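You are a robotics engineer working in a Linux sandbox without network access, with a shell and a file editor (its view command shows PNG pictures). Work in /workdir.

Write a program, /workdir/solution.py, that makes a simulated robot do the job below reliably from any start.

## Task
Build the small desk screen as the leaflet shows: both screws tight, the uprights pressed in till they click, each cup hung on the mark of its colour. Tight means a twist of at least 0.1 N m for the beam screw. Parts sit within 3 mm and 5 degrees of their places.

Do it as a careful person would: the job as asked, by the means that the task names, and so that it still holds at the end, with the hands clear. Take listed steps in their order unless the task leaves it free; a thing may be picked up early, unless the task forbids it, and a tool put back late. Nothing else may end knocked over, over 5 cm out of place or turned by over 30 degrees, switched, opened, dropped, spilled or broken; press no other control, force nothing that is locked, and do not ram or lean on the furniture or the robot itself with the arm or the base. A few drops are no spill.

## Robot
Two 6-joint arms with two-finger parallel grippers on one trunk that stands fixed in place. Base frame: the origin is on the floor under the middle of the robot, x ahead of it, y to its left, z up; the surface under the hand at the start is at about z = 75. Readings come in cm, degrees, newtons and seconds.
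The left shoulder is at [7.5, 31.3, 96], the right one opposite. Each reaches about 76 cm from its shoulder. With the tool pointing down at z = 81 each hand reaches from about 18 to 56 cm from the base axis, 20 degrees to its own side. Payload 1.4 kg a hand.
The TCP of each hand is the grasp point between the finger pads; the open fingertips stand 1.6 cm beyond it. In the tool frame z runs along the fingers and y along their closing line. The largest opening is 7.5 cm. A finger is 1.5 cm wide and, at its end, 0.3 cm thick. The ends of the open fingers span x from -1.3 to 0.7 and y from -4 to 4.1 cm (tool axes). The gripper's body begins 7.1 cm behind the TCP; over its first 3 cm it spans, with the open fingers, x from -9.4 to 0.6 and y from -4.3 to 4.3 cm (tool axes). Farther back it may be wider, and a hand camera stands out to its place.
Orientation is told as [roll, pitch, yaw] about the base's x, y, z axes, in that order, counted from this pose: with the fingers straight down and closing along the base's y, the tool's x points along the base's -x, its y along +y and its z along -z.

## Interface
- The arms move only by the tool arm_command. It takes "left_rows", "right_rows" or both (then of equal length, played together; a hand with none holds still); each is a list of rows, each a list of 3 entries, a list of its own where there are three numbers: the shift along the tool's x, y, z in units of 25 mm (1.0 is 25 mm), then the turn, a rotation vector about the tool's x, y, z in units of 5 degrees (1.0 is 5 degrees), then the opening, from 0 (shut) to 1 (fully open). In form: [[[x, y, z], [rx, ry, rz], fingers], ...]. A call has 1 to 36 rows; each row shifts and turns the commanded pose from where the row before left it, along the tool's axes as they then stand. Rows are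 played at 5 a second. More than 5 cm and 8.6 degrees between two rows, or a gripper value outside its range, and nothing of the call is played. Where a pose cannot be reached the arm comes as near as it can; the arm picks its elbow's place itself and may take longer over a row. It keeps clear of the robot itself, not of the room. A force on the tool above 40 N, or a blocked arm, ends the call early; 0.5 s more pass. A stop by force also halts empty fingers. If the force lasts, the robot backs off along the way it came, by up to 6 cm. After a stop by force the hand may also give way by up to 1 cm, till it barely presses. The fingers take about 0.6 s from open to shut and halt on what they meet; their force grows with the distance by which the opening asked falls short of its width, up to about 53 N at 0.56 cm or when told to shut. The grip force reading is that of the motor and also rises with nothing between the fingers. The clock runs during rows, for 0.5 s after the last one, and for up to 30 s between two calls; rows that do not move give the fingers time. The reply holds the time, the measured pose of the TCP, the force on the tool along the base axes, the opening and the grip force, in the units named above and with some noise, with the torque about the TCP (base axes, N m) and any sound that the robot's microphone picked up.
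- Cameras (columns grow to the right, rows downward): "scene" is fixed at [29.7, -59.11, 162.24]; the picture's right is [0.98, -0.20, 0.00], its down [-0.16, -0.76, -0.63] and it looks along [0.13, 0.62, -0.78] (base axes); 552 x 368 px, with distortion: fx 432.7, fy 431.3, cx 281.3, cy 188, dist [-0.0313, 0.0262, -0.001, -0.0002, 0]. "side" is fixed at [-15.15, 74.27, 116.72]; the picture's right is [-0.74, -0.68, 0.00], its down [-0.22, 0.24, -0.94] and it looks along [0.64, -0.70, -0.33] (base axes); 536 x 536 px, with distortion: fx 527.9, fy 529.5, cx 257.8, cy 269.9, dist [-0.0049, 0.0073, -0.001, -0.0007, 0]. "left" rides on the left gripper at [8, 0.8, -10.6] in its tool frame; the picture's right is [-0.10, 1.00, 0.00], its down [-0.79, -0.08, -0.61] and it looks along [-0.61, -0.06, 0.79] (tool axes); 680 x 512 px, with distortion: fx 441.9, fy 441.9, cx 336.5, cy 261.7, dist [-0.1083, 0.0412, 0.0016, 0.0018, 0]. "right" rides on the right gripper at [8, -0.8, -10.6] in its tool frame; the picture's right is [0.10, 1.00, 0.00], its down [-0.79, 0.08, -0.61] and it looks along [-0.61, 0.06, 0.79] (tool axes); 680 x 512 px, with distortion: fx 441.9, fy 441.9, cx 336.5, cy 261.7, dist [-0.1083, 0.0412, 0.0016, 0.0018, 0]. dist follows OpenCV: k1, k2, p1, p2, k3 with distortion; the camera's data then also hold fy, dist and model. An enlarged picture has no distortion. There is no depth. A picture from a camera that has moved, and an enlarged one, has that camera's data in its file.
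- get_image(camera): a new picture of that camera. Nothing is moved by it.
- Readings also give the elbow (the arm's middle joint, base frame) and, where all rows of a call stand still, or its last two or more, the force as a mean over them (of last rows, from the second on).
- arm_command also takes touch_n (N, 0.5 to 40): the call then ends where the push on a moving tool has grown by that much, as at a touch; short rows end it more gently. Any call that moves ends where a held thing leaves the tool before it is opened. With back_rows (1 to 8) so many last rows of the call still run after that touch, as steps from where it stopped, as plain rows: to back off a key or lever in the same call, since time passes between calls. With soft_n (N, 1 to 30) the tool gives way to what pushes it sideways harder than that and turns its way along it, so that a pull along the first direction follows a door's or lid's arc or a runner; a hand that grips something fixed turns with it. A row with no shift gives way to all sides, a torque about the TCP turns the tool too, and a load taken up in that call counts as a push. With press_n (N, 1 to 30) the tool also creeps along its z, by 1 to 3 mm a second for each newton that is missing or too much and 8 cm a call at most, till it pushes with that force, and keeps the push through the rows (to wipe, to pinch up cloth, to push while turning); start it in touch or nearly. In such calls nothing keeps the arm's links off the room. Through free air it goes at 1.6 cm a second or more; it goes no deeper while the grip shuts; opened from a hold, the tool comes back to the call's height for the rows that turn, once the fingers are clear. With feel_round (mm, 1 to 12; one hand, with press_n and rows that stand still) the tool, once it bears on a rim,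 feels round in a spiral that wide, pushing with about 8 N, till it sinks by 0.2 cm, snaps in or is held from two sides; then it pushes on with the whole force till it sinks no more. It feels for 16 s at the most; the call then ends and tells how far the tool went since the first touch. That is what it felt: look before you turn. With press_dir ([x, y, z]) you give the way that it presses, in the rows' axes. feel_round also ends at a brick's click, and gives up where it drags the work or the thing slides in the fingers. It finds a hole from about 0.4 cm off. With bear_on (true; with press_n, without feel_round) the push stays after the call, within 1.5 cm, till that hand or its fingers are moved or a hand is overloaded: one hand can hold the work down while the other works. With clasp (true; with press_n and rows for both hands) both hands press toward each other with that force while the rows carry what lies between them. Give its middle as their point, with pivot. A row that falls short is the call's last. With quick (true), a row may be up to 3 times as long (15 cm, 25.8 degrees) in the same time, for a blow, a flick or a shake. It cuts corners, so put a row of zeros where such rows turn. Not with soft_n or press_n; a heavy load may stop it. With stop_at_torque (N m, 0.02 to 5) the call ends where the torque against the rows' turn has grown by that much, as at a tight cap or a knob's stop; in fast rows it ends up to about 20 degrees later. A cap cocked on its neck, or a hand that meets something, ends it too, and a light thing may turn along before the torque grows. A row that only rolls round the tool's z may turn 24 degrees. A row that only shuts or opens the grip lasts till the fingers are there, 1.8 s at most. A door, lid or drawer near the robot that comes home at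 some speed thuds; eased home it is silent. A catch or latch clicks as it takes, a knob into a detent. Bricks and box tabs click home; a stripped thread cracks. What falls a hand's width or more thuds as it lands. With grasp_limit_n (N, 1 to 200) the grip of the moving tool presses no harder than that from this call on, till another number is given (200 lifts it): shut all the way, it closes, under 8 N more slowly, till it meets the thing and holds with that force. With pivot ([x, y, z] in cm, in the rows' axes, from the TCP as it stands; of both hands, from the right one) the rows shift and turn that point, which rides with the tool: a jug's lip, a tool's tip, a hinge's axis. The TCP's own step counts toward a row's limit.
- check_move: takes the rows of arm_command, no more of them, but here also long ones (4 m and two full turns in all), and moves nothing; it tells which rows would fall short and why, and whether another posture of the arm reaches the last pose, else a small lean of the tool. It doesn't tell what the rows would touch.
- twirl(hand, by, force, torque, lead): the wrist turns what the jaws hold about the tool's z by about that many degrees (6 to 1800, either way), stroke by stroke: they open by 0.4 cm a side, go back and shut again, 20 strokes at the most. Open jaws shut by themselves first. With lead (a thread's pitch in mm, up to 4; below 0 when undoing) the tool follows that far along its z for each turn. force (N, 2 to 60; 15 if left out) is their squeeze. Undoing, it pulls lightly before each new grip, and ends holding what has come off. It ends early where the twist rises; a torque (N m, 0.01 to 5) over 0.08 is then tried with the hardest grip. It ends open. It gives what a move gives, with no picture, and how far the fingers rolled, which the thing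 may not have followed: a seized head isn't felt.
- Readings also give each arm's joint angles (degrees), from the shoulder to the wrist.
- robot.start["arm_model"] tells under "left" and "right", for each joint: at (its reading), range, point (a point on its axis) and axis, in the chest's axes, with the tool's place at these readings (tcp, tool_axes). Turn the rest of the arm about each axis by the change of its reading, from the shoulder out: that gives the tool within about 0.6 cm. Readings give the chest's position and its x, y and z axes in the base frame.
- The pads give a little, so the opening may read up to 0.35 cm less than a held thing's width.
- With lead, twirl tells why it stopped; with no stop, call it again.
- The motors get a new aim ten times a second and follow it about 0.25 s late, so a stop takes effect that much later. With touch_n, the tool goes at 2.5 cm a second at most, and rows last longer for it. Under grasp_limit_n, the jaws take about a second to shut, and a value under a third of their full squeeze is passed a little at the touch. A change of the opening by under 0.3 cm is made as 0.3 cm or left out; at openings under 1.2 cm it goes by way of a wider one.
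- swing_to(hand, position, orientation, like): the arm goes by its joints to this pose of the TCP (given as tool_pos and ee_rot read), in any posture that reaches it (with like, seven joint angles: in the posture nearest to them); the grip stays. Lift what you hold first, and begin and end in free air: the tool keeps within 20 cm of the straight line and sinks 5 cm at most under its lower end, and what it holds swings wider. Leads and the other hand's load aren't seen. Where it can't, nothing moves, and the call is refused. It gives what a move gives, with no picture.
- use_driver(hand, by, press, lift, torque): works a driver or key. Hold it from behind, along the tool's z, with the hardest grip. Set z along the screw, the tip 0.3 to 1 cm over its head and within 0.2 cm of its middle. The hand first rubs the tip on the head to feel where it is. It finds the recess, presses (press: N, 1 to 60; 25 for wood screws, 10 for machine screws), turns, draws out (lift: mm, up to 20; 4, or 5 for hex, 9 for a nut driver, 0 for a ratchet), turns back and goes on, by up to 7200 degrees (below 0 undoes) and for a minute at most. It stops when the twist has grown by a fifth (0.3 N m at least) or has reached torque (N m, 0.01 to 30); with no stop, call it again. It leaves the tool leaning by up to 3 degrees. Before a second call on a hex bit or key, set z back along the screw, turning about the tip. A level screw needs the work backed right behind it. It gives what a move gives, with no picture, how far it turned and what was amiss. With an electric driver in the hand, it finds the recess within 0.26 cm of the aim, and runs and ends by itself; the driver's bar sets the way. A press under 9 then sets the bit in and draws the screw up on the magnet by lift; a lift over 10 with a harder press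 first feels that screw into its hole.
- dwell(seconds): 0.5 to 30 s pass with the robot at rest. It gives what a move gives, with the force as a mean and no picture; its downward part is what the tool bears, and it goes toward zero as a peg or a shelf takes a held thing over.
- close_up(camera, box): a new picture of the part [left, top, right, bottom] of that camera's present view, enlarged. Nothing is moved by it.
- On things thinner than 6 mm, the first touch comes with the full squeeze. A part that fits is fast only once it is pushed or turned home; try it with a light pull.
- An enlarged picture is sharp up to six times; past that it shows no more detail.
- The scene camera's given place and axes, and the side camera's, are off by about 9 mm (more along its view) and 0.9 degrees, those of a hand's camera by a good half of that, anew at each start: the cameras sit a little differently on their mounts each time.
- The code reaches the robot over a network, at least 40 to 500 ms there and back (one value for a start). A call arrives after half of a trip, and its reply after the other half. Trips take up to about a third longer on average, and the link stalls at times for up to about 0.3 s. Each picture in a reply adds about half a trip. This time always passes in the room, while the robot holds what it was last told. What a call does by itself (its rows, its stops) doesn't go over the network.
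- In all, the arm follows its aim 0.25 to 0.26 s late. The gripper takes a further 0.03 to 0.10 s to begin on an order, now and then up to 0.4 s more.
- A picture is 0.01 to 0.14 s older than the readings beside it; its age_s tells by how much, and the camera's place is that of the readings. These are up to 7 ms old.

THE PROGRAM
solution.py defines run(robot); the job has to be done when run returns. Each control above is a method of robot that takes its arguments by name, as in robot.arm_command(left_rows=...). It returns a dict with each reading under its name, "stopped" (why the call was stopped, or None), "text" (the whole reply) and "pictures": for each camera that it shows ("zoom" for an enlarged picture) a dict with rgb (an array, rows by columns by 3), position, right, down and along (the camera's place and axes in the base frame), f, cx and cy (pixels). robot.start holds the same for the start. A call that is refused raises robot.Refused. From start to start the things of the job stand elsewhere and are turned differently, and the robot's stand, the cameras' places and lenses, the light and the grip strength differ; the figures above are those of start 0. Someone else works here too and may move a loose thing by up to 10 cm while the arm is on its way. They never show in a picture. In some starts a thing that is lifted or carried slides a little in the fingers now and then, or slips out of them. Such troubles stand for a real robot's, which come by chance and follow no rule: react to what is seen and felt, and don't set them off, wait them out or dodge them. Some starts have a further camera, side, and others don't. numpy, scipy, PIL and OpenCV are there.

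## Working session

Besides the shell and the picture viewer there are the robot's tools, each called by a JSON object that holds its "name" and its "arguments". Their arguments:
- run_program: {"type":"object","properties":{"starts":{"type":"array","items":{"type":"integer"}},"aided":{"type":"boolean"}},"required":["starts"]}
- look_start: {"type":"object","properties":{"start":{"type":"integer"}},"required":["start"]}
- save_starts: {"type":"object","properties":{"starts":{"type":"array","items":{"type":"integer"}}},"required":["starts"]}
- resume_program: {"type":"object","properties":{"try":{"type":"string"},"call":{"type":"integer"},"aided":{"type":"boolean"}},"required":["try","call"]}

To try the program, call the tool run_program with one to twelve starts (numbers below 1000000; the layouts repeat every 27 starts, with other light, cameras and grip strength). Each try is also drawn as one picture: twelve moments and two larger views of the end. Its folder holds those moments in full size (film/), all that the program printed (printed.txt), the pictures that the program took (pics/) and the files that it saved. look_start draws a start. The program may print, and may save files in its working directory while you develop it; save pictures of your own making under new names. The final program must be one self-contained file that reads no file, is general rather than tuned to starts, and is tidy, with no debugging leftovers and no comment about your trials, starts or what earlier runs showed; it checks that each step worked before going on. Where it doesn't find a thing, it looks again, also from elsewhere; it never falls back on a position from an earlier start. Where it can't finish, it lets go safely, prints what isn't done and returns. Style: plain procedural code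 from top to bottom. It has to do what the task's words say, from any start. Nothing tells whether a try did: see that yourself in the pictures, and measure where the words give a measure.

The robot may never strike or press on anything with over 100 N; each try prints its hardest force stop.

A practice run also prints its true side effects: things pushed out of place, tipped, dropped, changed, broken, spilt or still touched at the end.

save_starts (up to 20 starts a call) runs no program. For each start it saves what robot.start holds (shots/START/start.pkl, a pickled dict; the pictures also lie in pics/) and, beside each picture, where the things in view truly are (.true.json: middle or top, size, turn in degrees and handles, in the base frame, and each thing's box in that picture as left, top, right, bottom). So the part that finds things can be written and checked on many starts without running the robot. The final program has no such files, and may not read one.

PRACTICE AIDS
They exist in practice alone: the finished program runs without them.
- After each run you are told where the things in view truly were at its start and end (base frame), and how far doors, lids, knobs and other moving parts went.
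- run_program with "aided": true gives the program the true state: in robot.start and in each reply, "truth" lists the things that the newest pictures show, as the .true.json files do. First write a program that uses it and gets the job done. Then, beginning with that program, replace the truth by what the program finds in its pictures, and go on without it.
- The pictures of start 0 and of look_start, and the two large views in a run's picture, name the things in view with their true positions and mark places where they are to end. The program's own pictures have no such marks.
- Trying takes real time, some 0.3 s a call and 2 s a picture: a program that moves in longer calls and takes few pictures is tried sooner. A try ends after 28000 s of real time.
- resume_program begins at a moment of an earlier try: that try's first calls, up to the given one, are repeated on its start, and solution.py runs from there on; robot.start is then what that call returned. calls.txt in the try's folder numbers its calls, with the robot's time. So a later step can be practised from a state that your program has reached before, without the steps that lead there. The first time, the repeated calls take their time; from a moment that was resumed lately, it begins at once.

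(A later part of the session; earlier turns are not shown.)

```bash
cd /workdir/dev; cat move.py plan.py look.py survey.py
```

```text
from find import *
# ---------------------------------------------------------------- driving the soft joints
# A joint moves only once its aim leads it by more than its friction. Long moves carry that lead
# along; the last millimetres are made by short pulses, after which the aim returns to rest.

FRICTION = np.array([0.4, 1.1, 0.9, 0.7, 0.6, 0.6])
REST_LEAD = np.array([0, -0.15, -0.15, 0, 0, 0])
STIFFNESS = 100 * np.radians([80, 80, 80, 16, 16, 16])
PULSE_FLOOR = np.array([1.0, 1.7, 1.5, 1.0, 1.1, 1.1])
PULSE_GAIN = np.array([0.35, 0.35, 0.65, 0.33, 0.4, 0.4])
JOINT_SETS = [[3, 4, 5], [0, 3, 4, 5], [1, 3, 4, 5], [0, 1, 3, 4, 5], [0, 1, 2, 3, 4, 5]]
SHOULDER, ELBOW = np.eye(6)[1:3]
OPEN = 7.5
WEIGHT = {"beam": 3.0, "rail": 1.2, "cup": 0.5}


def begin_driving(robot):
    for hand in HANDS:
        ARM[hand].update(grip=OPEN, threshold=np.array([PULSE_FLOOR] * 2))
        take_aim(robot, hand)


def take_readings(reply):
    for hand in HANDS:
        arm_has_moved(hand, read_joints(reply, hand))
        ARM[hand]["width"] = reply[hand + "_opening"]
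    return reply


def force_lead(hand, read, force, point):
    """The lead of the aim that makes a point of the tool (in the tool's axes) push with this force."""
    frames = link_frames(hand, read)
    return force @ joint_rates(frames, shift(*apply(frames[6], point)))[:3] * np.degrees(1) / STIFFNESS


def rest_aim(hand, read):
    """The aim under which the arm, with its load, stays at these readings."""
    name = held_by(hand)
    load = force_lead(hand, read, WEIGHT.get(kind_of(name), 0) * Z, PLACE[name][:3, 3]) if name else 0
    return read + REST_LEAD + load


def take_aim(robot, hand):
    """In free air, set the aim anew after a call that has left it unknown."""
    aim = np.clip(rest_aim(hand, ARM[hand]["read"]), LOWEST + 1, HIGHEST - 1)
    T = link_frames(hand, aim)[6]
    R = T[:3, :3] @ DOWN
    angles = np.degrees([np.arctan2(R[2, 1], R[2, 2]), -np.arcsin(R[2, 0]), np.arctan2(R[1, 0], R[0, 0])])
    take_readings(robot.swing_to(hand=hand, position=T[:3, 3].tolist(), orientation=angles.tolist()))
    ARM[hand]["aim"] = aim


def play(robot, hand, aims, **options):
    """Send the arm through a list of aims, one row each, or more where a row would be too long."""
    arm, rows, ends = ARM[hand], [], []
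    for aim in np.clip(aims, LOWEST - 1, HIGHEST + 1):
        last = ends[-1] if ends else arm["aim"]
        step = gap(link_frames(hand, last)[6], link_frames(hand, aim)[6])
        pieces = 1 + int(max(np.linalg.norm(step[:3]) / 4.5, np.linalg.norm(step[3:]) / 8))
        frames = link_frames(hand, np.linspace(last, aim, pieces + 1))[6]
        for before, after, end in zip(frames, frames[1:], np.linspace(last, aim, pieces + 1)[1:]):
            step = gap(before, after)
            rows.append([(step[:3] / 2.5).tolist(), (step[3:] / 5).tolist(), arm["grip"] / OPEN])
            ends.append(end)
    for first in range(0, len(rows), 36):
        reply = take_readings(robot.arm_command(**{hand + "_rows": rows[first:first + 36]}, **options))
        arm["aim"] = ends[first:first + 36][-1]
        if reply["stopped"]:
            trace("STOPPED", hand, reply["stopped"])  #dbg
            arm["aim"] = rest_aim(hand, arm["read"])
            break
    arm["lost"] = arm.get("lost") or bool(reply["stopped"])
    return reply


def set_grip(robot, hand, width, **options):
    ARM[hand]["grip"] = float(np.clip(width, 0, OPEN))
    return play(robot, hand, [ARM[hand]["aim"]] * 2, **options)


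def track(robot, hand, reads, push=0 * Z):
    """Move through a list of joint readings, a row each, pushing with a force on the way."""
    arm, reads = ARM[hand], np.array(reads)
    ahead = np.gradient(np.vstack([arm["read"], reads]), axis=0)[1:] if len(reads) > 1 else reads - arm["read"]
    heading = np.clip(ahead * len(reads) / 0.25, -1, 1)
    aims = [rest_aim(hand, read) + FRICTION * sign + force_lead(hand, read, push, 0 * Z) for read, sign in zip(reads, heading)]
    first = aims[0] - reads[0] + arm["read"]
    for read in reads[:-1]:
        arm_has_moved(hand, read)
    reply = play(robot, hand, [first] + aims + [aims[-1], aims[-1] if push.any() else rest_aim(hand, reads[-1])])
    trace("  track", hand, len(reads), "miss", arm["read"] - reads[-1], *([held_by(hand), force_lead(hand, arm["read"], Z, PLACE[held_by(hand)][:3, 3])] if held_by(hand) else []))  #dbg
    return reply


def relax(robot, hand):
    return play(robot, hand, np.linspace(ARM[hand]["aim"], rest_aim(hand, ARM[hand]["read"]), 4)[1:])


def straight_way(hand, start, goal, count):
    move = gap(start, goal)
    return reading_for(hand, np.array([start @ nudge(move * part) for part in np.linspace(0, 1, count + 1)[1:]]))


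def glide(robot, hand, goal, stride=0.8, push=0 * Z):
    """Move the tool along a straight line, by about stride cm a row."""
    move = gap(where(hand), goal)
    count = 2 + int(max(np.linalg.norm(move[:3]), np.linalg.norm(move[3:]) / 3) / stride)
    return track(robot, hand, straight_way(hand, where(hand), goal, count)[0], push)


def pulse(robot, hand, wanted):
    """Tap the joints on by small angles, and learn from the outcome how hard each has to be tapped."""
    arm = ARM[hand]
    before, sign = arm["read"], np.sign(wanted) * (abs(wanted) > 0.012)
    size = np.minimum(abs(wanted + arm["play"] + sign * PLAY), 0.45)
    slot = (sign > 0).astype(int), np.arange(6)
    rest, tap = rest_aim(hand, before), sign * (arm["threshold"][slot] + size / PULSE_GAIN)
    play(robot, hand, [rest + tap * (1 - ELBOW), rest] + [rest, rest + tap * ELBOW, rest] * bool(tap @ ELBOW))
    short = np.clip(size - sign * (arm["read"] - before), -0.15, 0.1) * abs(sign)
    arm["threshold"][slot] = np.clip(arm["threshold"][slot] + 0.5 * short / PULSE_GAIN, 0.5 * PULSE_FLOOR, 1.7 * PULSE_FLOOR)
    trace("    pulse", hand, sign * size, "got", arm["read"] - before, "thr", arm["threshold"][slot] / PULSE_FLOOR)  #dbg


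def settle(robot, hand, goal, tip, room, tries=10):
    """Pulse until the frame tip, which rides on the tool, is at goal; room is the miss allowed along and about its axes.

    The wrist's joints answer a pulse best, so the others are used only where it can't do without them.
    """
    for attempt in range(tries + 1):
        frames = arm_frames(hand)
        miss = gap(frames[6] @ tip, goal) / room
        trace("   settle", hand, miss * room)  #dbg
        if np.linalg.norm(miss) < 1.2 or attempt == tries:
            return np.linalg.norm(miss) < 2
        for joints in JOINT_SETS:
            rates, wanted = joint_rates(frames, frames[6] @ tip)[:, joints] / np.array(room)[:, None], np.zeros(6)
            wanted[joints] = np.linalg.solve(rates.T @ rates + 0.5 * np.eye(len(joints)), rates.T @ miss)
            if np.linalg.norm(miss - rates @ wanted[joints]) < 0.9:
                break
        pulse(robot, hand, wanted)
from move import *
# ---------------------------------------------------------------- keeping clear

FIXTURES = {}
HOME = np.array([0, 0, 105, 65, 0, 0])


def outer_points(name):
    """Points on a thing's edges, about a centimetre apart."""
    points = SHAPES[name]["edges"][:, :3]
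    return points[np.unique((points / 1.2).round(), axis=0, return_index=True)[1]]


def thing_distance(points, T, solids):
    """Distance of each point from a group of solids; far points get their distance from the box round it."""
    local = apply(inverse(T), points)
    low, high = np.min([solid[0] for solid in solids], 0), np.max([solid[1] for solid in solids], 0)
    distance = solid_distance(local, low, high, ())
    near = distance < 4
    distance[near] = np.min([solid_distance(local[near], *solid) for solid in solids], 0)
    return distance


def sphere_distance(points, centres, radii):
    flat = points.reshape(-1, 3)
    squares = (flat * flat).sum(1)[:, None] - 2 * flat @ centres.T + (centres * centres).sum(1)
    return (np.sqrt(np.maximum(squares, 0)) - radii).min(1).reshape(points.shape[:-1])


def surroundings(hand, skip=()):
    """What a hand has to keep clear of, as (pose, solids)."""
    groups = [(np.eye(4), [solid]) for key, solid in FURNITURE.items() if key not in skip]
    groups += [group for key, group in FIXTURES.items() if key not in skip]
    return groups + [(where(name), SHAPES[name]["solids"]) for name in PLACE if CARRIER[name] != hand and name not in skip]


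def clearance(hand, reads, width, groups, load=None, others=None):
    """For each set of readings, how near the arm and its load (points in the tool's axes) come to anything."""
    frames = arm_frames(hand, reads)
    points, radii = body_spheres(frames, width)
    nearest = np.full(len(reads), 99.0)
    if load is not None:
        load = load @ frames[6][:, :3, :3].transpose(0, 2, 1) + frames[6][:, None, :3, 3]
        nearest = (np.linalg.norm(load[:, ::3, None] - points[:, None, -11:], axis=-1) - radii[-11:]).min((1, 2))
        points, radii = np.concatenate([points, load], 1), np.r_[radii, np.zeros(load.shape[1])]
    other = OTHER[hand]
    for read in [ARM[other]["read"]] if others is None else others:
        centres, sizes = body_spheres(arm_frames(other, read), ARM[other]["width"])
        nearest = np.minimum(nearest, (sphere_distance(points, centres[::2], sizes[::2] + 1) - radii).min(1))
    for T, solids in groups:
        nearest = np.minimum(nearest, (thing_distance(points, T, solids) - radii).min(1))
    return nearest


def load_points(hand):
    name = held_by(hand)
    return apply(PLACE[name], outer_points(name)) if name else None


def joint_distance(a, b):
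    return np.linalg.norm((a - b) * [0.8, 0.7, 0.6, 0.45, 0.45, 0.45], axis=-1)


def find_way(hand, goal, margin):
    """Corners of a path in joint space that keeps a margin from everything, save near its two ends."""
    start, groups, load = ARM[hand]["read"], surroundings(hand), load_points(hand)
    width = max(ARM[hand]["width"], ARM[hand]["grip"])
    ends = clearance(hand, np.array([start, goal]), width, groups, load) - 0.2

    def free(reads):
        needed = np.minimum(ends[0] + 0.12 * joint_distance(reads, start), ends[1] + 0.12 * joint_distance(reads, goal))
        return clearance(hand, reads, width, groups, load) >= np.minimum(needed, margin)

    def passable(a, b):
        reads = np.linspace(a, b, 3 + int(joint_distance(a, b) / 1.5))
        return free(reads[2::4]).all() and free(reads).all()

    if passable(start, goal):
        return [start, goal]
    for spread in (12, 25, 40):
        along = np.clip(RANDOM.uniform(-0.3, 1.3, (250, 1)), 0, 1)
        nodes = start + along * (goal - start) + RANDOM.normal(size=(250, 6)) * RANDOM.uniform(0.3, 1, (250, 1)) * spread
        nodes = np.clip(nodes, LOWEST + [4, 4, 25, 4, 4, 4], HIGHEST - 4)
        nodes = np.vstack([start, goal, nodes[free(nodes)][:80]])
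        cost, passed = joint_distance(nodes[:, None], nodes[None]) + 3, set()
        for _ in range(120):
            lengths, before = dijkstra(cost, indices=0, return_predecessors=True)
            if np.isinf(lengths[1]):
                break
            way = [1]
            while way[0]:
                way.insert(0, before[way[0]])
            for a, b in zip(way, way[1:]):
                if (a, b) not in passed and not passable(nodes[a], nodes[b]):
                    cost[a, b] = cost[b, a] = np.inf
                    break
                passed.add((a, b))
            else:
                return nodes[way]
    return None


def travel(robot, hand, goal):
    """Go through free air to these joint readings; tells whether the arm got there."""
    if ARM[hand].pop("lost", False):
        take_aim(robot, hand)
    corners = next((way for way in (find_way(hand, goal, margin) for margin in (2.5, 1.4)) if way is not None), None)
    trace("  travel", hand, goal, "corners", None if corners is None else len(corners))  #dbg
    if corners is None:
        return False
    reads = []
    for a, b in zip(corners, corners[1:]):
        part = np.linspace(0, 1, 4 + int(joint_distance(a, b) / (2.2 if held_by(hand) else 3.2)))[1:, None]
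        reads += list(a + (b - a) * (part - 0.8 * np.sin(2 * np.pi * part) / (2 * np.pi)))
    arrived = not track(robot, hand, reads)["stopped"]
    take_aim(robot, hand)
    return arrived
from plan import *
# ---------------------------------------------------------------- looking


def take_view(robot, hand):
    for arm in HANDS:
        loosen((arm, "slack"), np.full(6, 0.025))
    return make_view(robot.get_image(camera=hand)["pictures"][hand])


def take_close_views(robot, hand, view, spots):
    """Enlarged pictures round spots, each a point of the room and a radius."""
    views = []
    for point, radius in spots:
        point = apply(inverse(camera_pose(hand)), [point])
        half = np.clip(radius * view["f"][0] / max(point[0, 2], 1), 45, 200) * view["size"] / view["size"][1]
        if in_picture(view, point)[0] and half[1] < 200:
            middle = np.clip(project(view, point)[0], half, view["size"] - half)
            corners = np.r_[middle - half, middle + half].round().astype(int).tolist()
            views.append(make_view(robot.close_up(camera=hand, box=corners)["pictures"]["zoom"]))
    return views


def look(robot, hand, names, spots=()):
    """Take pictures with one hand and follow these things in them; tells the share of each that was seen."""
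    view = take_view(robot, hand)
    views = [view] + take_close_views(robot, hand, view, spots)
    shares = {name: follow(hand, views, name) for name in names if name in PLACE}
    show(hand, views)  #dbg
    return shares


def viewpoint(hand, points, distances, steepness, others=None, across=None, skip=(), margin=3.5):
    """Joint readings from which the hand's camera sees the points well, or None.

    The camera looks down at about the given steepness, across a given direction if one is given,
    and the arm keeps clear of the other one at each of the readings others.
    """
    count, middle = 6000, np.mean(points, 0)
    azimuth, rise = RANDOM.uniform(-np.pi, np.pi, count), np.radians(np.clip(RANDOM.normal(steepness, 15, count), 8, 88))
    sight = np.c_[np.cos(azimuth) * np.cos(rise), np.sin(azimuth) * np.cos(rise), -np.sin(rise)]
    distance = RANDOM.uniform(*distances, count)
    right = unit(np.cross(sight, Z))
    cameras = np.zeros((count, 4, 4)) + np.eye(4)
    aside = Rotation.from_euler("zyx", RANDOM.normal((0, 0, -17), (30, 14, 6), (count, 3)), degrees=True).as_matrix()
    cameras[:, :3, :3] = np.stack([right, np.cross(sight, right), sight], -1) @ aside
    cameras[:, :3, 3] = middle - sight * distance[:, None]
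    reads, room = reading_for(hand, cameras @ inverse(ARM[hand]["mount"]))
    local = (np.array(points) - cameras[:, None, :3, 3]) @ cameras[:, :3, :3]
    u, v = abs(local[..., 0]) / np.maximum(local[..., 2], 1), local[..., 1] / np.maximum(local[..., 2], 1)
    framed = ((u < 0.7) & (abs(v) < 0.54) & ((v < -0.16) | (u > 0.22 + 0.8 * v + ARM[hand]["width"] / 26))).mean(1)
    merit = 3 * framed - distance / 30 - abs(np.degrees(rise) - steepness) / 50
    merit -= (joint_distance(reads, ARM[hand]["read"]) + joint_distance(reads, HOME)) / 150
    if across is not None:
        merit += abs(np.cross(unit(sight * [1, 1, 0]), unit(across * [1, 1, 0]))[:, 2])
    order = [k for k in np.argsort(-merit) if room[k] > 5][:250]
    if not order:
        return None
    clear = clearance(hand, reads[order], ARM[hand]["width"], surroundings(hand), load_points(hand), others) > margin
    other = OTHER[hand]
    solids = body_solids(arm_frames(other, None if others is None else others[0]), ARM[other]["width"], True)
    solids += [(where(name),) + solid for name in PLACE if name not in skip for solid in SHAPES[name]["solids"]]
    order = np.array(order)[clear][:30]
    for k in order:
        merit[k] -= 3 * hidden(local[k], [(inverse(cameras[k]) @ solid[0],) + solid[1:] for solid in solids]).mean()
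    trace("  viewpoint", hand, middle, clear.sum(), *([] if not len(order) else [cameras[max(order, key=merit.__getitem__)][:3, 3], merit[order].max(), framed[max(order, key=merit.__getitem__)]]))  #dbg
    return reads[max(order, key=merit.__getitem__)] if len(order) else None
from look import *
# ---------------------------------------------------------------- looking for things

REST_HEIGHT = {"foot": 0, "beam": 0, "rail": 0, "pen": 0, "note": 0, "clip": 0, "teal slat": 0.6, "beige slat": 0.6, "brown slat": 0.6,
               "spacer 1": 0, "spacer 2": 0, "full block": 0}
ZONES = [("left", 58, 5), ("right", 38, -14), ("left", 60, 33), ("right", 52, -20), ("left", 35, 30)]


def resting_ways(name):
    return [shift(z=TABLE + REST_HEIGHT[name])]


def search_from(robot, hand, points, distances, wanted, across=None):
    """Look at these points of the table, follow the known things there and search for the wanted ones."""
    goal = viewpoint(hand, points, distances, 55, across=across, margin=2.2)
    if goal is None or not travel(robot, hand, goal):
        return
    view = take_view(robot, hand)
    for name in list(PLACE):
        follow(hand, [view], name, 0.65)
    shades = colour_shades(hand, view)
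    for name in wanted:
        if name not in PLACE:
            discover(hand, view, shades, name, resting_ways(name))
    show(hand, [view])  #dbg


def zone_points(x, y, depth=9, width=21):
    return [(x + a * depth, y + b * width, TABLE + 2) for a, b in product((-1, 0, 1), repeat=2)]


def nearer_hand(point):
    hand = "left" if point[1] > 0 else "right"
    return OTHER[hand] if held_by(hand) else hand


def seek(robot, wanted, zones):
    """Search the zones of the table for things, with a closer look at whatever was only glimpsed."""
    for number, (hand, x, y) in enumerate(3 * zones):
        if all(name in PLACE for name in wanted):
            break
        search_from(robot, hand, zone_points(x, y), (32, 60), wanted, None if number < len(zones) else RANDOM.normal(size=3))
        for name in wanted * ((number + 1) % len(zones) == 0):
            for _, place in sorted(GLIMPSES.pop(name, []), key=lambda glimpse: -glimpse[0])[:2]:
                if name not in PLACE:
                    points = apply(place, 1.15 * outer_points(name))
                    search_from(robot, nearer_hand(place[:3, 3]), points[RANDOM.integers(len(points), size=24)], (25, 55), wanted)
    return all(name in PLACE for name in wanted)


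def unpack_block():
    """Tell the block and the fittings in it apart."""
    believe("block", "full block", np.eye(4), np.zeros(6))
    attach("block", None)
    forget("full block")
    for name, offset in FITTINGS.items():
        believe(name, "block", shift(*offset), [0.05, 0.05, 0.03, 1, 1, 2 * (name in UPRIGHTS)])


def survey(robot):
    """Find all the parts, keeping above whatever may stand on the table."""
    FIXTURES["unseen"] = (np.eye(4), [box((24, -55, TABLE), (80, 60, 93))])
    for hand in HANDS:
        set_grip(robot, hand, 5)
        follow_fingers(hand, take_view(robot, hand))
        set_grip(robot, hand, 0.5)
    found = seek(robot, list(REST_HEIGHT), ZONES)
    if found:
        unpack_block()
        FIXTURES["rest"] = (where("brown slat"), REST)
        del FIXTURES["unseen"]
    return found
```

```bash
cd /workdir/dev; cat grasp.py handle.py haul.py
```

```text
from survey import *
# ---------------------------------------------------------------- choosing how to hold a part


def grasp_pose(point, heading, lean):
    """The tool at a point of a part, closing across the heading and leaning so that the fingers point along it."""
    return shift(*point) @ spin(Z, heading) @ spin(Y, -lean) @ pose(DOWN)


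def tip_depth(lean):
    """How far the lowest corner of the fingers lies below the TCP."""
    return 1.65 * np.cos(np.radians(lean)) + 0.72 * abs(np.sin(np.radians(lean)))


def grasps_of(name):
    """Ways to hold a part, each as the tool's pose on it, the width between the fingers and how much it is disliked."""
    kind, ways = kind_of(name), []
    if kind == "foot":
        for heading, lean in product(range(0, 360, 10), range(0, 51, 5)):
            ways.append((grasp_pose((STUD, 0, tip_depth(lean) + 1.3), heading, lean) @ shift(0.3), 1.2, lean / 20))
    if kind == "spacer":
        for heading, lean, back in product(range(0, 360, 10), range(0, 56, 5), (0, 0.6)):
            point = turn(Z, heading) @ (-back - 0.8 * np.sin(np.radians(lean)), 0, tip_depth(lean) + 0.4 + lean / 60)
            ways.append((grasp_pose(point, heading, lean), 5.2, lean / 12 + 4 * back))
    if kind == "screw":
        for heading, lean in product(range(0, 360, 10), (0, 8, 16)):
            point = turn(Z, heading) @ (-1.5 * np.sin(np.radians(lean)), 0, 1.65 * np.cos(np.radians(lean)) - 0.1)
            ways.append((grasp_pose(point, heading, lean), 1.1, lean / 3))
    if kind == "upright":
        for heading, lean, height in product((0, 180), range(-50, 71, 10), (7, 9, 11, 13)):
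            ways.append((grasp_pose((0, 0, height), heading, lean), 2.05, abs(lean) / 20 + height / 5))
    if kind in ("beam", "rail", "slat"):
        width, spare, far = {"beam": (4.0, 0.35, 2), "rail": (2.2, 0.25, 6), "slat": (1.2, 0.8, 6)}[kind]
        for heading, lean, along in product((0, 180), range(-30, 41, 5), range(-far, far + 1, 2)):
            ways.append((grasp_pose((along, 0, tip_depth(lean) + spare), heading, lean), width, abs(lean) / 15 + 3 * abs(along) / far))
    if kind == "cup":
        half, length, top = CUPS[name]
        for heading, lean, depth in product((0, 180), range(-50, 51, 10), (0.3, 1.3)):
            ways.append((grasp_pose((0, -HOOK / 2, top - 0.4 - depth), heading + 90, lean), 2 * half, abs(lean) / 20))
            ways.append((grasp_pose((0, 0.14 - length, top - 0.4 - depth), heading, lean), 0.28, 1 + abs(lean) / 20))
    return np.array([way[0] for way in ways]), np.array([way[1] for way in ways]), np.array([way[2] for way in ways])


def likenesses(name):
    """The turns of a part that leave it looking the same."""
    period = SHAPES[name]["period"] or 10
    return np.array([spin(Z, angle) for angle in range(0, 360, period)])


def opening_for(width):
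    return min(OPEN, width + 1.4 + width / 12)


def tool_merit(hand, tools, width, groups, rise):
    """How good each of many tool poses is: room for the joints there and higher up, and distance from things."""
    reads, room = reading_for(hand, tools)
    room = np.minimum(room, reading_for(hand, shift(z=rise) @ tools)[1] + 2)
    merit = np.minimum(room, 16) / 2 - 4 * np.maximum(5 - room, 0)
    for size in np.unique(width[room > 0]):
        these = (room > 0) & (width == size)
        clear = clearance(hand, reads[these], opening_for(size), groups, others=[])
        merit[these] += 20 * np.minimum(clear - 0.05, 0)
    return merit


def choose_grasp(hand, name, goals, rise, skip=()):
    """The best way to take a part that is to end at one of the goals: (merit, tool on the part, width, goal)."""
    tools, widths, dislike = grasps_of(name)
    groups = surroundings(hand, [name, *skip])
    first = tool_merit(hand, where(name) @ tools, widths, surroundings(hand, skip), 4)
    good = np.argsort(dislike - first)[:max(12, 600 // len(goals))]
    second = tool_merit(hand, (goals[:, None] @ tools[good]).reshape(-1, 4, 4), np.tile(widths[good], len(goals)), groups, rise)
    second = second.reshape(len(goals), -1)
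    merit = np.minimum(first[good], second) + 0.2 * (first[good] + second) - dislike[good]
    goal, way = np.unravel_index(merit.argmax(), merit.shape)
    trace("  grasp", hand, name, "merit", merit.max(), first[good[way]], second[goal, way], "at", tools[good[way]][:3, 3], "lean", tilt_of(tools[good[way]] @ pose(DOWN)), widths[good[way]])  #dbg
    return min(first[good[way]], second[goal, way]), tools[good[way]], widths[good[way]], goals[goal]


def way_out(hand, tool, width, groups):
    """A pose some way up and back from this one that is clear of things, with a clear line between the two."""
    ends = [shift(z=up) @ tool @ shift(z=-back) for up, back in product((0, 2, 4, 6, 8), (0, 2, 4, 6, 8)) if up + back > 3]
    ways = [straight_way(hand, tool, end, 8) for end in ends]
    clear = clearance(hand, np.vstack([reads for reads, _ in ways]), width, groups, others=[]).reshape(len(ends), 8)
    room = np.array([room.min() for _, room in ways])
    length = np.array([np.linalg.norm(gap(tool, end)[:3]) for end in ends])
    return ends[np.argmax(8 * np.minimum(clear.min(1), 0.3) + np.minimum(clear[:, -1], 2) + np.minimum(room, 6) / 2 - length / 8)]
from grasp import *
# ---------------------------------------------------------------- taking and setting down

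PINCH_ROOM = np.array([0.2, 0.12, 0.12, 2, 2, 2])


def neighbours(name, count=3):
    """The things nearest to this one, which steady the camera's pose in a picture of it."""
    others = sorted((other for other in PLACE if other != name), key=lambda other: np.linalg.norm(gap(where(name), where(other))[:3]))
    return others[:count]


def go_home(robot, hand):
    return travel(robot, hand, HOME + [35 * SIDE[hand], 0, 0, 0, 0, 0])


def tool_for(name, place):
    """The pose of the tool at which the part that it holds is at this place in the room."""
    return place @ inverse(PLACE[name])


def small_spot(name):
    return [(where(name)[:3, 3], 2.5)] if name in SCREWS else []


def is_there(robot, hand, name):
    """Look whether a part is still where it was, and learn its place more exactly."""
    view = take_view(robot, hand)
    views = [view] + take_close_views(robot, hand, view, small_spot(name))
    for other in neighbours(name):
        follow(hand, views, other, 0.65)
    share = follow(hand, views, name, 0.55)
    colour = colour_fit(hand, view, colour_shades(hand, view), name, inverse(camera_pose(hand)) @ where(name))[0]
    show(hand, views)  #dbg
    trace("  is there", name, share, colour)  #dbg
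    return share > 0


def reach_for(robot, hand, name, tool, width):
    """Bring the open fingers round a part; tells whether it was there to be taken."""
    opening = opening_for(width)
    above = way_out(hand, where(name) @ tool, opening, surroundings(hand))
    ARM[hand]["grip"] = opening
    if not travel(robot, hand, reading_for(hand, above)[0]) or not is_there(robot, hand, name):
        return False
    glide(robot, hand, where(name) @ tool @ nudge(gap(where(name) @ tool, above) * 0.3))
    if not is_there(robot, hand, name):
        return False
    glide(robot, hand, shift(z=0.15) @ where(name) @ tool, 0.5)
    settle(robot, hand, where(name) @ tool, np.eye(4), PINCH_ROOM * (0.4 if name in SCREWS else 1))
    return True


def let_go(robot, hand, name, carrier):
    """Open the fingers and draw the hand away."""
    relax(robot, hand)
    if CARRIER[name] == hand:
        attach(name, carrier)
    set_grip(robot, hand, opening_for(ARM[hand]["width"]))
    glide(robot, hand, way_out(hand, where(hand), ARM[hand]["width"], surroundings(hand)), 0.6)


def take(robot, hand, name, goals, rise):
    """Pick a part up in a way that suits one of the goals; gives that goal, or None."""
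    merit, tool, width, goal = choose_grasp(hand, name, goals, rise)
    if not reach_for(robot, hand, name, tool, width):
        return None
    set_grip(robot, hand, 0)
    trace("  gripped", name, ARM[hand]["width"], width, gap(where(name) @ tool, where(hand)))  #dbg
    attach(name, hand)
    loosen(name, [0.12, 0.12, 0.08, 1.5, 1.5, 1.5])
    glide(robot, hand, shift(z=1.5) @ where(hand), 0.4)
    glide(robot, hand, shift(z=2.5) @ where(hand), 0.6)
    look(robot, hand, [name], small_spot(name))
    trace("  in hand", name, gap(inverse(tool), PLACE[name]), ARM[hand]["width"])  #dbg
    return goal


def set_down(robot, hand, name, place):
    """Carry a part to a place on the table and leave it there."""
    if not travel(robot, hand, reading_for(hand, tool_for(name, shift(z=3) @ place))[0]):
        return False
    look(robot, hand, [name])
    glide(robot, hand, tool_for(name, shift(z=-0.3) @ place), 0.4)
    let_go(robot, hand, name, None)
    loosen(name, [0.3, 0.3, 0.3, 2, 2, 2])
    suppose(name, None, place, [9, 9, 0.01, 0.02, 0.02, 90])
    return is_there(robot, hand, name)
from handle import *
# ---------------------------------------------------------------- bringing the foot within reach
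# Pulled by one stud, the foot trails like a cart whose axle lies TRAIL behind that stud.

TRAIL = 18.0
SITE, SITE_ROOM = np.array([39.5, 1.0, -145.0]), np.array([2.5, 3.0, 14.0])
IN_THE_WAY = ["beam", "rail"] + list(CUPS)


def trailing_places(foot, tracks):
    """The foot's places (x, y, yaw) as its stud follows each of the tracks."""
    axle, places = apply(foot, (STUD - TRAIL, 0, 0))[:2], []
    for stud in np.moveaxis(tracks, -2, 0):
        along = unit(stud - axle)
        axle = stud - TRAIL * along
        places.append(np.concatenate([stud - STUD * along, np.degrees(np.arctan2(along[..., 1:], along[..., :1]))], -1))
    return np.stack(places, -2)


def plan_haul(skip):
    """Places through which the foot can be pulled to the building site, clear of the things that stay."""
    foot = where("foot")
    start, part = stud_of(foot)[:2], np.linspace(0, 1, 25)[1:, None]
    ends = stud_of(flat_poses(SITE))[:2] + RANDOM.normal(size=(1500, 1, 2)) * 3.5
    bends = RANDOM.normal(size=(1500, 1, 2)) * np.linalg.norm(ends - start, axis=-1, keepdims=True) / 6
    places = trailing_places(foot, start + (ends - start) * part + 4 * part * (1 - part) * bends)
    cost = (((places[:, -1] - SITE) / SITE_ROOM) ** 2).sum(1) + (bends[:, 0] ** 2).sum(1) / 20
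    places, cost = places[np.argsort(cost)[:200]], np.sort(cost)[:200]
    rim = [(x, y, 0.5) for x in np.linspace(-17, 17, 12) for y in (-5, 5)] + [(x, y, 0.5) for x in (-19, 19) for y in (-2, 2)]
    poses = shift(z=TABLE) @ flat_poses(places[:, 1::2])
    points = np.array(rim) @ poses[..., :3, :3].swapaxes(-1, -2) + poses[..., None, :3, 3]
    nearest = np.min([thing_distance(points, *group).min(-1) for group in surroundings("right", skip + ["foot", "table", "leaflet"])], 0)
    cost += 3 * np.maximum(2.5 - nearest.min(1), 0) ** 2 + np.maximum(4 - nearest[:, -1], 0) ** 2
    cost += np.maximum(21 - points[:, -1, :24, 0].min(1), 0) ** 2
    trace("  haul plan", places[cost.argmin(), -1], cost.min(), nearest[cost.argmin()].min())  #dbg
    return shift(z=TABLE) @ flat_poses(places[cost.argmin()])


def swept_space(poses, tool):
    """Spheres that the foot and the hand on its stud pass through."""
    centres, radii = body_spheres(arm_frames("right", reading_for("right", poses @ tool)[0]), 2)
    plate = np.vstack([apply(T, [(x, y, 1) for x in range(-18, 19, 3) for y in (-3, 3)]) for T in poses])
    low = centres[..., 2] - radii < TABLE + 12
    return np.vstack([plate, centres[low]]), np.r_[np.full(len(plate), 2.5), (radii + 0 * low)[low]]


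def parking_places(name, swept):
    """Free places on the table for a part, nearest first."""
    here, points = where(name), outer_points(name)
    places = np.c_[RANDOM.uniform((23, -48), (56, -10), (2500, 2)), yaw_of(here) + RANDOM.normal(size=2500) * 10]
    poses = shift(z=TABLE) @ flat_poses(places)
    points = points[RANDOM.permutation(len(points))[:60]] @ poses[:, :3, :3].swapaxes(1, 2) + poses[:, None, :3, 3]
    nearest = np.min([thing_distance(points, *group).min(-1) for group in surroundings("right", [name, "table"])], 0)
    cost = np.hypot(*(places[:, :2] - here[:2, 3]).T * [[2], [1]]) / 10 + abs(wrap(places[:, 2] + 90, 180)) / 10
    cost += np.maximum(5 - nearest, 0) + 20 * np.maximum(2 - nearest, 0) + 5 * np.maximum(22 - points[..., 0].min(1), 0)
    cost += np.maximum(-52 - points[..., 1].min(1), 0) * (0.2 if name in ("beam", "rail") else 5)
    cost += 5 * np.maximum(3 - sphere_distance(points[:, ::2], swept[0][::5], swept[1][::5]).min(1), 0)
    trace("  parking", name, places[cost.argmin()], cost.min())  #dbg
    return poses[np.argsort(cost)[:3]]


def clear_the_way(robot):
    """Set aside the parts that lie where the foot has to pass."""
    poses = np.vstack([where("foot")[None], plan_haul(IN_THE_WAY)])
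    swept = swept_space(poses, choose_grasp("right", "foot", poses[-1:], 0, IN_THE_WAY)[1])
    for name in IN_THE_WAY:
        if sphere_distance(apply(where(name), outer_points(name)), *swept).min() < 1.2:
            goal = take(robot, "right", name, parking_places(name, swept), 3)
            if goal is None or not set_down(robot, "right", name, goal):
                return False
            checkpoint("parked_" + name)  #dbg
    return True


def stud_of(foot):
    return foot[..., :3, 3] + STUD * foot[..., :3, 0]


def trail_to(stud):
    """The foot's pose once its stud has been pulled straight to this point."""
    track = np.linspace(stud_of(where("foot")), stud, 5)[1:, :2]
    return shift(z=TABLE) @ flat_poses(trailing_places(where("foot"), track)[-1])


def drag_foot(robot, poses):
    """Pull the foot through these poses with the hand that grips its stud, pushing as hard as it takes."""
    tool, force = inverse(where("foot")) @ where("right"), 9.0
    for _ in range(10):
        stud = stud_of(where("foot"))
        ahead = np.linalg.norm(stud_of(poses) - stud, axis=1)
        if ahead[-1] < 1 or ahead.argmin() == len(poses) - 1 or ARM["right"]["width"] < 0.8:
            break
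        goal = trail_to(stud_of(poses[np.flatnonzero(ahead < max(3.5, ahead.min() + 1)).max()]))
        heading = unit(stud_of(goal) - stud)
        glide(robot, "right", goal @ tool, 0.7, force * heading)
        reached = stud_of(where("right") @ inverse(tool))
        force = min(force + 1.5 * (stud_of(goal) - reached) @ heading, 22)
        PLACE["foot"] = trail_to(reached)
        loosen_flat("foot", 0.8, 3)
        loosen(("right", "slack"), [0.2, 0.2, 0.2, 0.6, 0.6, 0.3])
        look(robot, "right", ["foot"])
        trace("  haul", where("foot")[:2, 3], yaw_of(where("foot")), "force", force, "slip", gap(where("foot") @ tool, where("right")), ARM["right"]["width"])  #dbg


def haul_foot(robot):
    """Pull the foot by its right stud, a stretch at a time, to where both hands can work on it."""
    for _ in range(7):
        poses = plan_haul([])
        lengths = np.linalg.norm(stud_of(poses) - stud_of(where("foot")), axis=1)
        if lengths[-1] < 2:
            return True
        poses = poses[lengths < 0.01 + lengths[-1] / np.ceil(lengths[-1] / 13)]
        _, tool, width, _ = choose_grasp("right", "foot", shift(-5) @ poses[-1:], 0)
        if not reach_for(robot, "right", "foot", tool, width):
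            return False
        set_grip(robot, "right", 0)
        drag_foot(robot, poses)
        let_go(robot, "right", "foot", None)
        loosen_flat("foot", 0.5, 2)
        is_there(robot, "right", "foot")
    return False
```

```bash
cd /workdir/dev; cat mate.py x1.py devrun.py trace0.py lay.py mont.py
```

```text
from haul import *
# ---------------------------------------------------------------- putting a part in its seat
# For each kind: how far above its seat it first meets what takes it, the places on it where it
# does so, and the miss allowed along and about its axes before it is lowered.

MATING = {"spacer": (4.0, [(0, 0, 0)], [0.05, 0.05, 0.12, 1.2, 1.2, 90]),
          "beam": (1.0, [(-STUD, 0, 0), (STUD, 0, 0)], [0.05, 0.05, 0.12, 1, 0.4, 0.25]),
          "screw": (2.0, [(0, 0, -2)], [0.04, 0.04, 0.1, 2, 2, 90]),
          "upright": (2.0, [(0, 0, -2)], [0.04, 0.04, 0.12, 0.8, 0.8, 1]),
          "slat": (0, [(-16.5, 0, 0), (16.5, 0, 0)], [0.06, 0.05, 0.15, 1, 0.4, 0.2]),
          "rail": (1.1, [(-POST, 0, 0), (POST, 0, 0)], [0.06, 0.06, 0.12, 1.5, 0.4, 0.25]),
          "cup": (1.75, [(0, 0, 0)], [0.15, 0.06, 0.15, 1, 1.5, 1])}


def seat_of(name):
    """Where a part belongs in the room, going by the parts that take it."""
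    kind = kind_of(name)
    if kind in ("slat", "rail"):
        left, right = (apply(where(upright), (0, 0, 14)) for upright in UPRIGHTS)
        along = unit(right - left)
        across = unit(np.cross(Z, along))
        return pose(np.c_[along, across, np.cross(along, across)], (left + right) / 2) @ inverse(SEATS["rail"]) @ SEATS[name]
    support = {"screw": "beam", "upright": "beam", "cup": "rail"}.get(kind)
    return where(support) @ inverse(SEATS[support]) @ SEATS[name] if support else where("foot") @ SEATS[name]


def entry_of(name):
    """How high above its seat a part first meets what takes it."""
    return SEATS["rail"][2, 3] - SEATS[name][2, 3] if name in SLATS else MATING[kind_of(name)][0]


def built():
    return ["foot"] + [name for name in SEATS if CARRIER.get(name) == "foot"]


def seat_miss(name):
    """How the part stands to its seat, in the seat's axes."""
    return gap(seat_of(name), where(name))


def post_watcher(robot, hand, name):
    """Bring the other hand's camera to where it sees the part meet its seat."""
    seat, entry = seat_of(name), entry_of(name)
    tips = apply(shift(z=entry + 0.3) @ seat, MATING[kind_of(name)][1])
    points = [tip + offset for tip in tips for offset in 1.3 * np.array([X, -X, Y, -Y, 0 * Z])]
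    others = reading_for(hand, np.array([tool_for(name, shift(z=up) @ seat) for up in (entry, entry + 3, 0)]))[0]
    span = np.linalg.norm(tips[0] - tips[-1])
    goal = viewpoint(OTHER[hand], points, (15 + span / 2, 30 + span), 20, others, camera_pose(hand)[:3, 2], [name], 2.5)
    return goal is not None and travel(robot, OTHER[hand], goal)


def watch(robot, hand, name, eyes):
    """Look closely at a part and at its seat."""
    tips = apply(where(name), MATING[kind_of(name)][1])
    loosen(name, [0.01, 0.01, 0.01, 0.1, 0.1, 0.1])
    for eye in eyes:
        shares = look(robot, eye, built() + [name], [(tip, 3.5 if name in SPACERS else 2.5) for tip in tips])
        trace("  watch", eye, name, shares[name], seat_miss(name), "sd", np.sqrt(np.diag(relative_rates(name, "foot") @ COVER @ relative_rates(name, "foot").T)))  #dbg


def tip_of(name):
    return shift(*np.mean(MATING[kind_of(name)][1], 0))


def shoulder_line(hand, name):
    """How far the part's tip moves for one degree of the shoulder."""
    return joint_rates(arm_frames(hand), shift(*(where(name) @ tip_of(name))[:3, 3]))[:3] @ SHOULDER


def line_up(robot, hand, name, eyes, aside):
    """Hold a part just above its seat, where a turn of the shoulder alone will bring it in."""
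    room, tip = MATING[kind_of(name)][2], tip_of(name)
    for attempt in range(5):
        line = shoulder_line(hand, name)
        goal = shift(*(aside + entry_of(name) * Z + 0.25 * line / line[2])) @ seat_of(name) @ tip
        if attempt and np.linalg.norm(gap(where(name) @ tip, goal) / room) < 1.6:
            return True
        settle(robot, hand, goal, PLACE[name] @ tip, room, 14)
        watch(robot, hand, name, eyes)
    return False


def dip(robot, hand, name, depth):
    """Lower the part by the shoulder alone, till it is this deep in or clearly bears on something."""
    for extra in (0.2, 0.6, 1.0, 1.5, 2.0):
        left = seat_miss(name)[2] - entry_of(name) + depth
        if left < 0.05:
            break
        rest, angle = rest_aim(hand, ARM[hand]["read"]), left / -shoulder_line(hand, name)[2]
        play(robot, hand, [rest + SHOULDER * (FRICTION + extra + angle / 2)] * 2 + [rest + SHOULDER * angle / 2])
        trace("   dip", extra, seat_miss(name))  #dbg


def fetch(robot, hand, name):
    """Take a part and hold it a little above its seat; tells which cameras see it there."""
    seat = seat_of(name)
    goal = take(robot, hand, name, seat @ likenesses(name), entry_of(name) + 2)
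    if goal is None:
        return None
    relabel(name, inverse(goal) @ seat)
    if not travel(robot, hand, reading_for(hand, tool_for(name, shift(z=entry_of(name) + 2) @ seat))[0]):
        return None
    eyes = [hand] + [OTHER[hand]] * post_watcher(robot, hand, name)
    watch(robot, hand, name, eyes)
    glide(robot, hand, tool_for(name, shift(z=entry_of(name) + 0.6) @ seat_of(name)), 0.4)
    return eyes
def put(robot,hand,name):
    eyes=fetch(robot,hand,name); checkpoint('fetched_'+name)
    for k in range(6):
        trace('LINED',line_up(robot,hand,name,eyes,0*Z))
        dip(robot,hand,name,0.35)
        watch(robot,hand,name,eyes)
        if seat_miss(name)[2]<entry_of(name)-0.15: break
    else: print(name,'not in'); return False
    print(name,'in after',k+1)
    for k in range(8):
        h=seat_miss(name)[2]
        if h<0.1: break
        glide(robot,hand,tool_for(name,shift(z=max(h-1.5,-0.1))@seat_of(name)),0.3,-3*Z); trace('LOWER',seat_miss(name))
    watch(robot,hand,name,eyes); checkpoint('down_'+name)
    go_home(robot,OTHER[hand])
    let_go(robot,hand,name,'foot'); loosen(name,[0.1,0.1,0.5,1,1,1]); watch(robot,hand,name,[hand]); checkpoint('done_'+name)
    return True
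def body(robot):
    restore('/workdir/runs/021_start0/cp_haul.pkl')
    go_home(robot,'right')
    put(robot,'left','spacer 1') and put(robot,'left','spacer 2') and go_home(robot,'left') and put(robot,'right','beam')
def run(robot): harness(robot,body)
from mate import *
import pickle,time as _time,os,copy,traceback
DEV={'n':0,'t':0,'truth':{},'views':[],'pic':None,'draw':True,'log':[]}
KIND={'screen foot':('foot',2.4),'round spacer':('spacer',1.5),'short beam':('beam',1.2),'felt slat':('slat',2.2),'top rail':('rail',0.7),'grooved upright':('upright',7.0),'beam screw':('screw',-0.8),'fittings block':('block',1.1),'pen cup':('pen',4.4),'clip cup':('clip',2.7),'note cup':('note',3.4)}
class Proxy:
    def __init__(s,r): s.r=r; s.start=r.start; s.Refused=r.Refused
    def __getattr__(s,n):
        def f(**k):
            DEV['n']+=1
            r=getattr(s.r,n)(**k); DEV['t']=r.get('time',DEV['t'])
            if r.get('truth'): DEV['truth']=r['truth']
            if r.get('pictures'): DEV['pic']=(DEV['n'],{kk:v for kk,v in list(r['pictures'].values())[0].items() if kk!='rgb'})
            extra=[l for l in r['text'].split('\n') if not l.startswith(('time','left_','right_','chest','left joints','right joints','truth'))]
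            if extra and n not in('get_image','close_up'): trace('REPLY',DEV['n'],n,' | '.join(extra)[:600])
            DEV['reply']=r
            DEV['log'].append((DEV['n'],n,{a:b for a,b in k.items() if 'rows' not in a},{a:b for a,b in r.items() if a not in('pictures','text','truth')},{h:ARM[h].get('aim') for h in ARM}))
            return r
        return f
def keep_view(hand): DEV['views'].append((hand,{h:(ARM[h]['read'].copy(),ARM[h]['width']) for h in HANDS},DEV['pic']))
def overlay(hand,view):
    im=view['smooth']; im=(255*(np.clip(im/np.percentile(im,99.5),0,1))**0.7).astype(np.uint8)[...,::-1].copy()
    Ci=inverse(camera_pose(hand))
    for name in PLACE:
        T=Ci@where(name); e=visible_edges(view,SHAPES[name],T,[],spacing=7)
        if len(e['local'])==0: continue
        e=visible_edges(view,SHAPES[name],T,solids_in_view(hand,name),spacing=7)
        if len(e['local'])==0: continue
        at,n,_,_=edge_pixels(view,e,T); off,there,_=find_edges(view,at,n,2)
        for p,ok in zip(at,there&(abs(off)<1.3)): cv2.circle(im,(int(p[0]*8),int(p[1]*8)),7,(0,255,0) if ok else (0,0,255),-1,cv2.LINE_AA,3)
    return im
def show(hand,views):
    trace('  SHOW',DEV['n']-len(views)+1,hand,len(views),'t',DEV['t'])
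    if DEV['draw']:
        for i,v in enumerate(views): cv2.imwrite(f"ov_{DEV['n']-len(views)+1+i:04d}_{hand}.jpg",overlay(hand,v))
def against_truth(things=None):
    things=things or DEV['truth']; things=things.get('things',things) if isinstance(things,dict) else things
    out=[]
    for name in PLACE:
        T=where(name); best=None
        for t in things:
            if t['name'] in KIND and KIND[t['name']][0] in name.split():
                d=apply(T,(0,0,KIND[t['name']][1]))-t['centre']
                if best is None or np.linalg.norm(d)<np.linalg.norm(best[0]): best=(d,wrap(yaw_of(T)-t['yaw'],SHAPES[name]['period'] or 1e-3),t['tilt'])
        if best: out.append((name,)+best)
    return out
STATE=['ARM','PLACE','CARRIER','FIXTURES','NOTES']
def checkpoint(tag):
    trace('CHECKPOINT',tag,'call',DEV['n'],'t',DEV['t'],'cpu',_time.process_time())
    pickle.dump(({k:globals()[k] for k in STATE if k in globals()},COVER,DEV['n']),open(f'cp_{tag}.pkl','wb'))
def restore(path):
    st,cov,DEV['n']=pickle.load(open(path,'rb')); COVER[:]=cov
    for k,v in st.items():
        if k in STATE: globals()[k].clear(); globals()[k].update(v)
def harness(robot,body):
    TRACE.append(open('trace.txt','w')); robot=Proxy(robot); cv2.setNumThreads(1)
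    try: body(robot)
    except Exception: trace(traceback.format_exc()); print(traceback.format_exc()[-700:])
    finally:
        pickle.dump((DEV['views'],DEV['log']),open('log.pkl','wb')); trace('END calls',DEV['n'],'t',DEV['t'],'cpu',_time.process_time())
import numpy as _np
TRACE=[]
def _fmt(x):
    if isinstance(x,(float,_np.floating)): return f'{x:.2f}'
    if isinstance(x,_np.ndarray): return '['+' '.join(f'{v:.2f}' for v in x.ravel())+']'
    if isinstance(x,(list,tuple)): return '('+' '.join(_fmt(v) for v in x)+')'
    return str(x)
def trace(*a):
    s=' '.join(_fmt(x) for x in a)
    if TRACE: TRACE[0].write(s+'\n'); TRACE[0].flush()
def show(*a): pass
def checkpoint(*a): pass
from grasp import *
import devlib,pickle,sys
np.set_printoptions(precision=1,suppress=True,linewidth=170)
def setup(st):
    begin_belief(pickle.load(open(f'/workdir/shots/{st}/start.pkl','rb'))); FIXTURES.clear()
    for h in HANDS: ARM[h]['grip']=7.5; ARM[h]['read']=HOME+[40*SIDE[h],0,0,0,0,0]
    T=devlib.truth_poses(devlib.truth_of(st)); g=lambda k:[t for n,t in T if n==k]
    for n in('foot','beam','rail','pen','clip','note'): believe(n,None,g(n)[0],np.zeros(6))
    for n,t in zip(SPACERS,sorted(g('spacer'),key=lambda t:t[0,3])): believe(n,None,t,np.zeros(6))
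    for n,t in zip(('teal slat','brown slat','beige slat'),sorted(g('slat'),key=lambda t:t[0,3])): believe(n,None,t,np.zeros(6))
    u=sorted(g('upright'),key=lambda t:t[1,3]); B=u[0]@shift(0.26,-1.5,-3); believe('block',None,B,np.zeros(6))
    for n,o in FITTINGS.items(): believe(n,'block',shift(*o),np.zeros(6))
    FIXTURES['rest']=(where('brown slat'),REST)
if __name__=='__main__':
  for st in range(20):
    setup(st); out=[]
    for n in SPACERS+SCREWS+UPRIGHTS:
        tools,w,dis=grasps_of(n)
        m=tool_merit('left',where(n)@tools,w,surroundings('left',[n]),3); k=(m-dis).argmax()
        out.append(f'{n[:2]}{where(n)[:2,3].round().astype(int)} m{m[k]:.1f} l{tilt_of(tools[k]@pose(DOWN)):.0f}')
    print(st,*out)
import sys,cv2,numpy as np,glob
def mont(files,cols,w,out='/tmp/g.png',gain=1.0):
    ims=[]
    for f in files:
        im=cv2.imread(f) if isinstance(f,str) else f
        h=int(w*512/680); im=cv2.resize(im,(w,h),interpolation=cv2.INTER_AREA if im.shape[1]>w else cv2.INTER_CUBIC)
        if gain!=1: im=(255*(im/255.)**(1/gain)).astype(np.uint8)
        if isinstance(f,str): cv2.putText(im,f.split('/')[-1][:-4],(3,14),0,0.45,(0,255,255),1)
        ims.append(im)
    while len(ims)%cols: ims.append(np.zeros_like(ims[0]))
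    cv2.imwrite(out,np.vstack([np.hstack(ims[i:i+cols]) for i in range(0,len(ims),cols)]))
def picfiles(n):
    run=glob.glob(f'/workdir/runs/{int(n):03d}_*')[0]
    return sorted([f for f in glob.glob(f'{run}/pics/*.png') if '/000_' not in f],key=lambda f:int(f.split('/')[-1].split('_')[0]))
if __name__=='__main__':
    import os
    if os.path.exists('/tmp/g.png'): os.remove('/tmp/g.png')
    fs=picfiles(sys.argv[1])
    cols,w=int(sys.argv[2]),int(sys.argv[3])
    ids=[]
    for a in sys.argv[4].split(','):
        if '-' in a: x,y=a.split('-'); ids+=range(int(x),int(y)+1)
        else: ids.append(int(a))
    mont([fs[i] for i in ids],cols,w,gain=float(sys.argv[5]) if len(sys.argv)>5 else 1)
```

```bash
cd /workdir/runs; ls | tail -5; ls 023_start0 | grep -v "^ov_" | head -30; tail -30 023_start0/trace.txt | cut -c1-200
```

```text
020_start1
020_start2
021_start0
022_start0
023_start0
calls.txt
cp_done_beam.pkl
cp_done_spacer 1.pkl
cp_done_spacer 2.pkl
cp_down_beam.pkl
cp_down_spacer 1.pkl
cp_down_spacer 2.pkl
cp_fetched_beam.pkl
cp_fetched_spacer 1.pkl
cp_fetched_spacer 2.pkl
film
film.png
log.pkl
pics
printed.txt
solution.py
trace.txt
   follow left spacer 1 163 0.89 0.18 [-0.00 -0.00 0.01 -0.02 0.02 0.04] 
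   follow left spacer 2 140 0.91 0.13 [0.00 -0.01 0.00 -0.03 -0.03 -0.09] 
   follow left beam 871 0.96 6.09 [-0.03 -0.02 -0.06 0.07 0.07 0.00] 
  SHOW 351 left 3 t 555.60
  watch left beam 0.96 [0.11 -0.01 0.56 -0.44 -0.78 0.17] sd [0.02 0.02 0.02 0.11 0.07 0.07]
  track right 4 miss [0.10 0.24 -0.60 0.40 0.23 0.02] beam [0.00 -0.32 -0.16 0.11 0.05 -0.01]
LOWER [-0.07 0.02 -0.01 -0.35 -0.04 0.05]
   follow right foot 126 0.92 0.84 [0.00 0.02 -0.03 0.02 0.01 0.01] 
   follow right spacer 1 10 0.80 0.02 [-0.00 0.00 0.00 -0.00 0.00 -0.02] REJECT
   follow right beam 325 0.99 0.45 [-0.00 0.00 0.01 -0.02 -0.01 -0.03] 
  SHOW 355 right 2 t 559.10
  watch right beam 0.99 [-0.07 0.01 0.02 -0.39 -0.04 0.01] sd [0.03 0.02 0.02 0.16 0.09 0.08]
   follow left foot 200 0.94 0.30 [0.01 -0.01 0.00 0.00 0.01 -0.02] 
   follow left spacer 1 155 0.86 0.40 [-0.01 -0.00 0.00 -0.02 0.01 0.04] 
   follow left spacer 2 147 0.82 0.40 [0.01 -0.01 0.01 -0.03 -0.03 -0.05] 
   follow left beam 880 0.95 2.27 [0.00 -0.01 -0.04 0.03 0.02 0.01] 
  SHOW 357 left 3 t 559.10
  watch left beam 0.95 [-0.07 -0.00 -0.02 -0.36 -0.03 0.03] sd [0.02 0.02 0.02 0.11 0.07 0.07]
CHECKPOINT down_beam call 359 t 559.10 cpu 19.97
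  travel left [35.00 0.00 105.00 65.00 0.00 0.00] corners 2
  track left 13 miss [0.13 -0.40 0.14 0.04 -0.31 0.33]
  track right 8 miss [-0.11 0.45 0.16 -0.13 0.02 0.05]
   follow right foot 148 0.91 1.68 [-0.04 -0.01 -0.02 0.04 0.10 0.05] 
   follow right spacer 1 101 0.94 0.28 [0.00 0.01 0.00 0.01 0.00 -0.26] 
   follow right beam 364 0.99 0.73 [0.08 0.02 0.13 -0.14 0.03 -0.03] 
   follow right beam 364 0.99 0.06 [0.01 0.00 0.00 0.03 0.01 -0.00] 
  SHOW 365 right 2 t 571.80
  watch right beam 0.99 [0.05 0.02 0.08 -0.48 -0.05 -0.01] sd [0.04 0.02 0.03 0.56 0.09 0.06]
CHECKPOINT done_beam call 366 t 571.80 cpu 20.49
END calls 366 t 571.80 cpu 20.49
```

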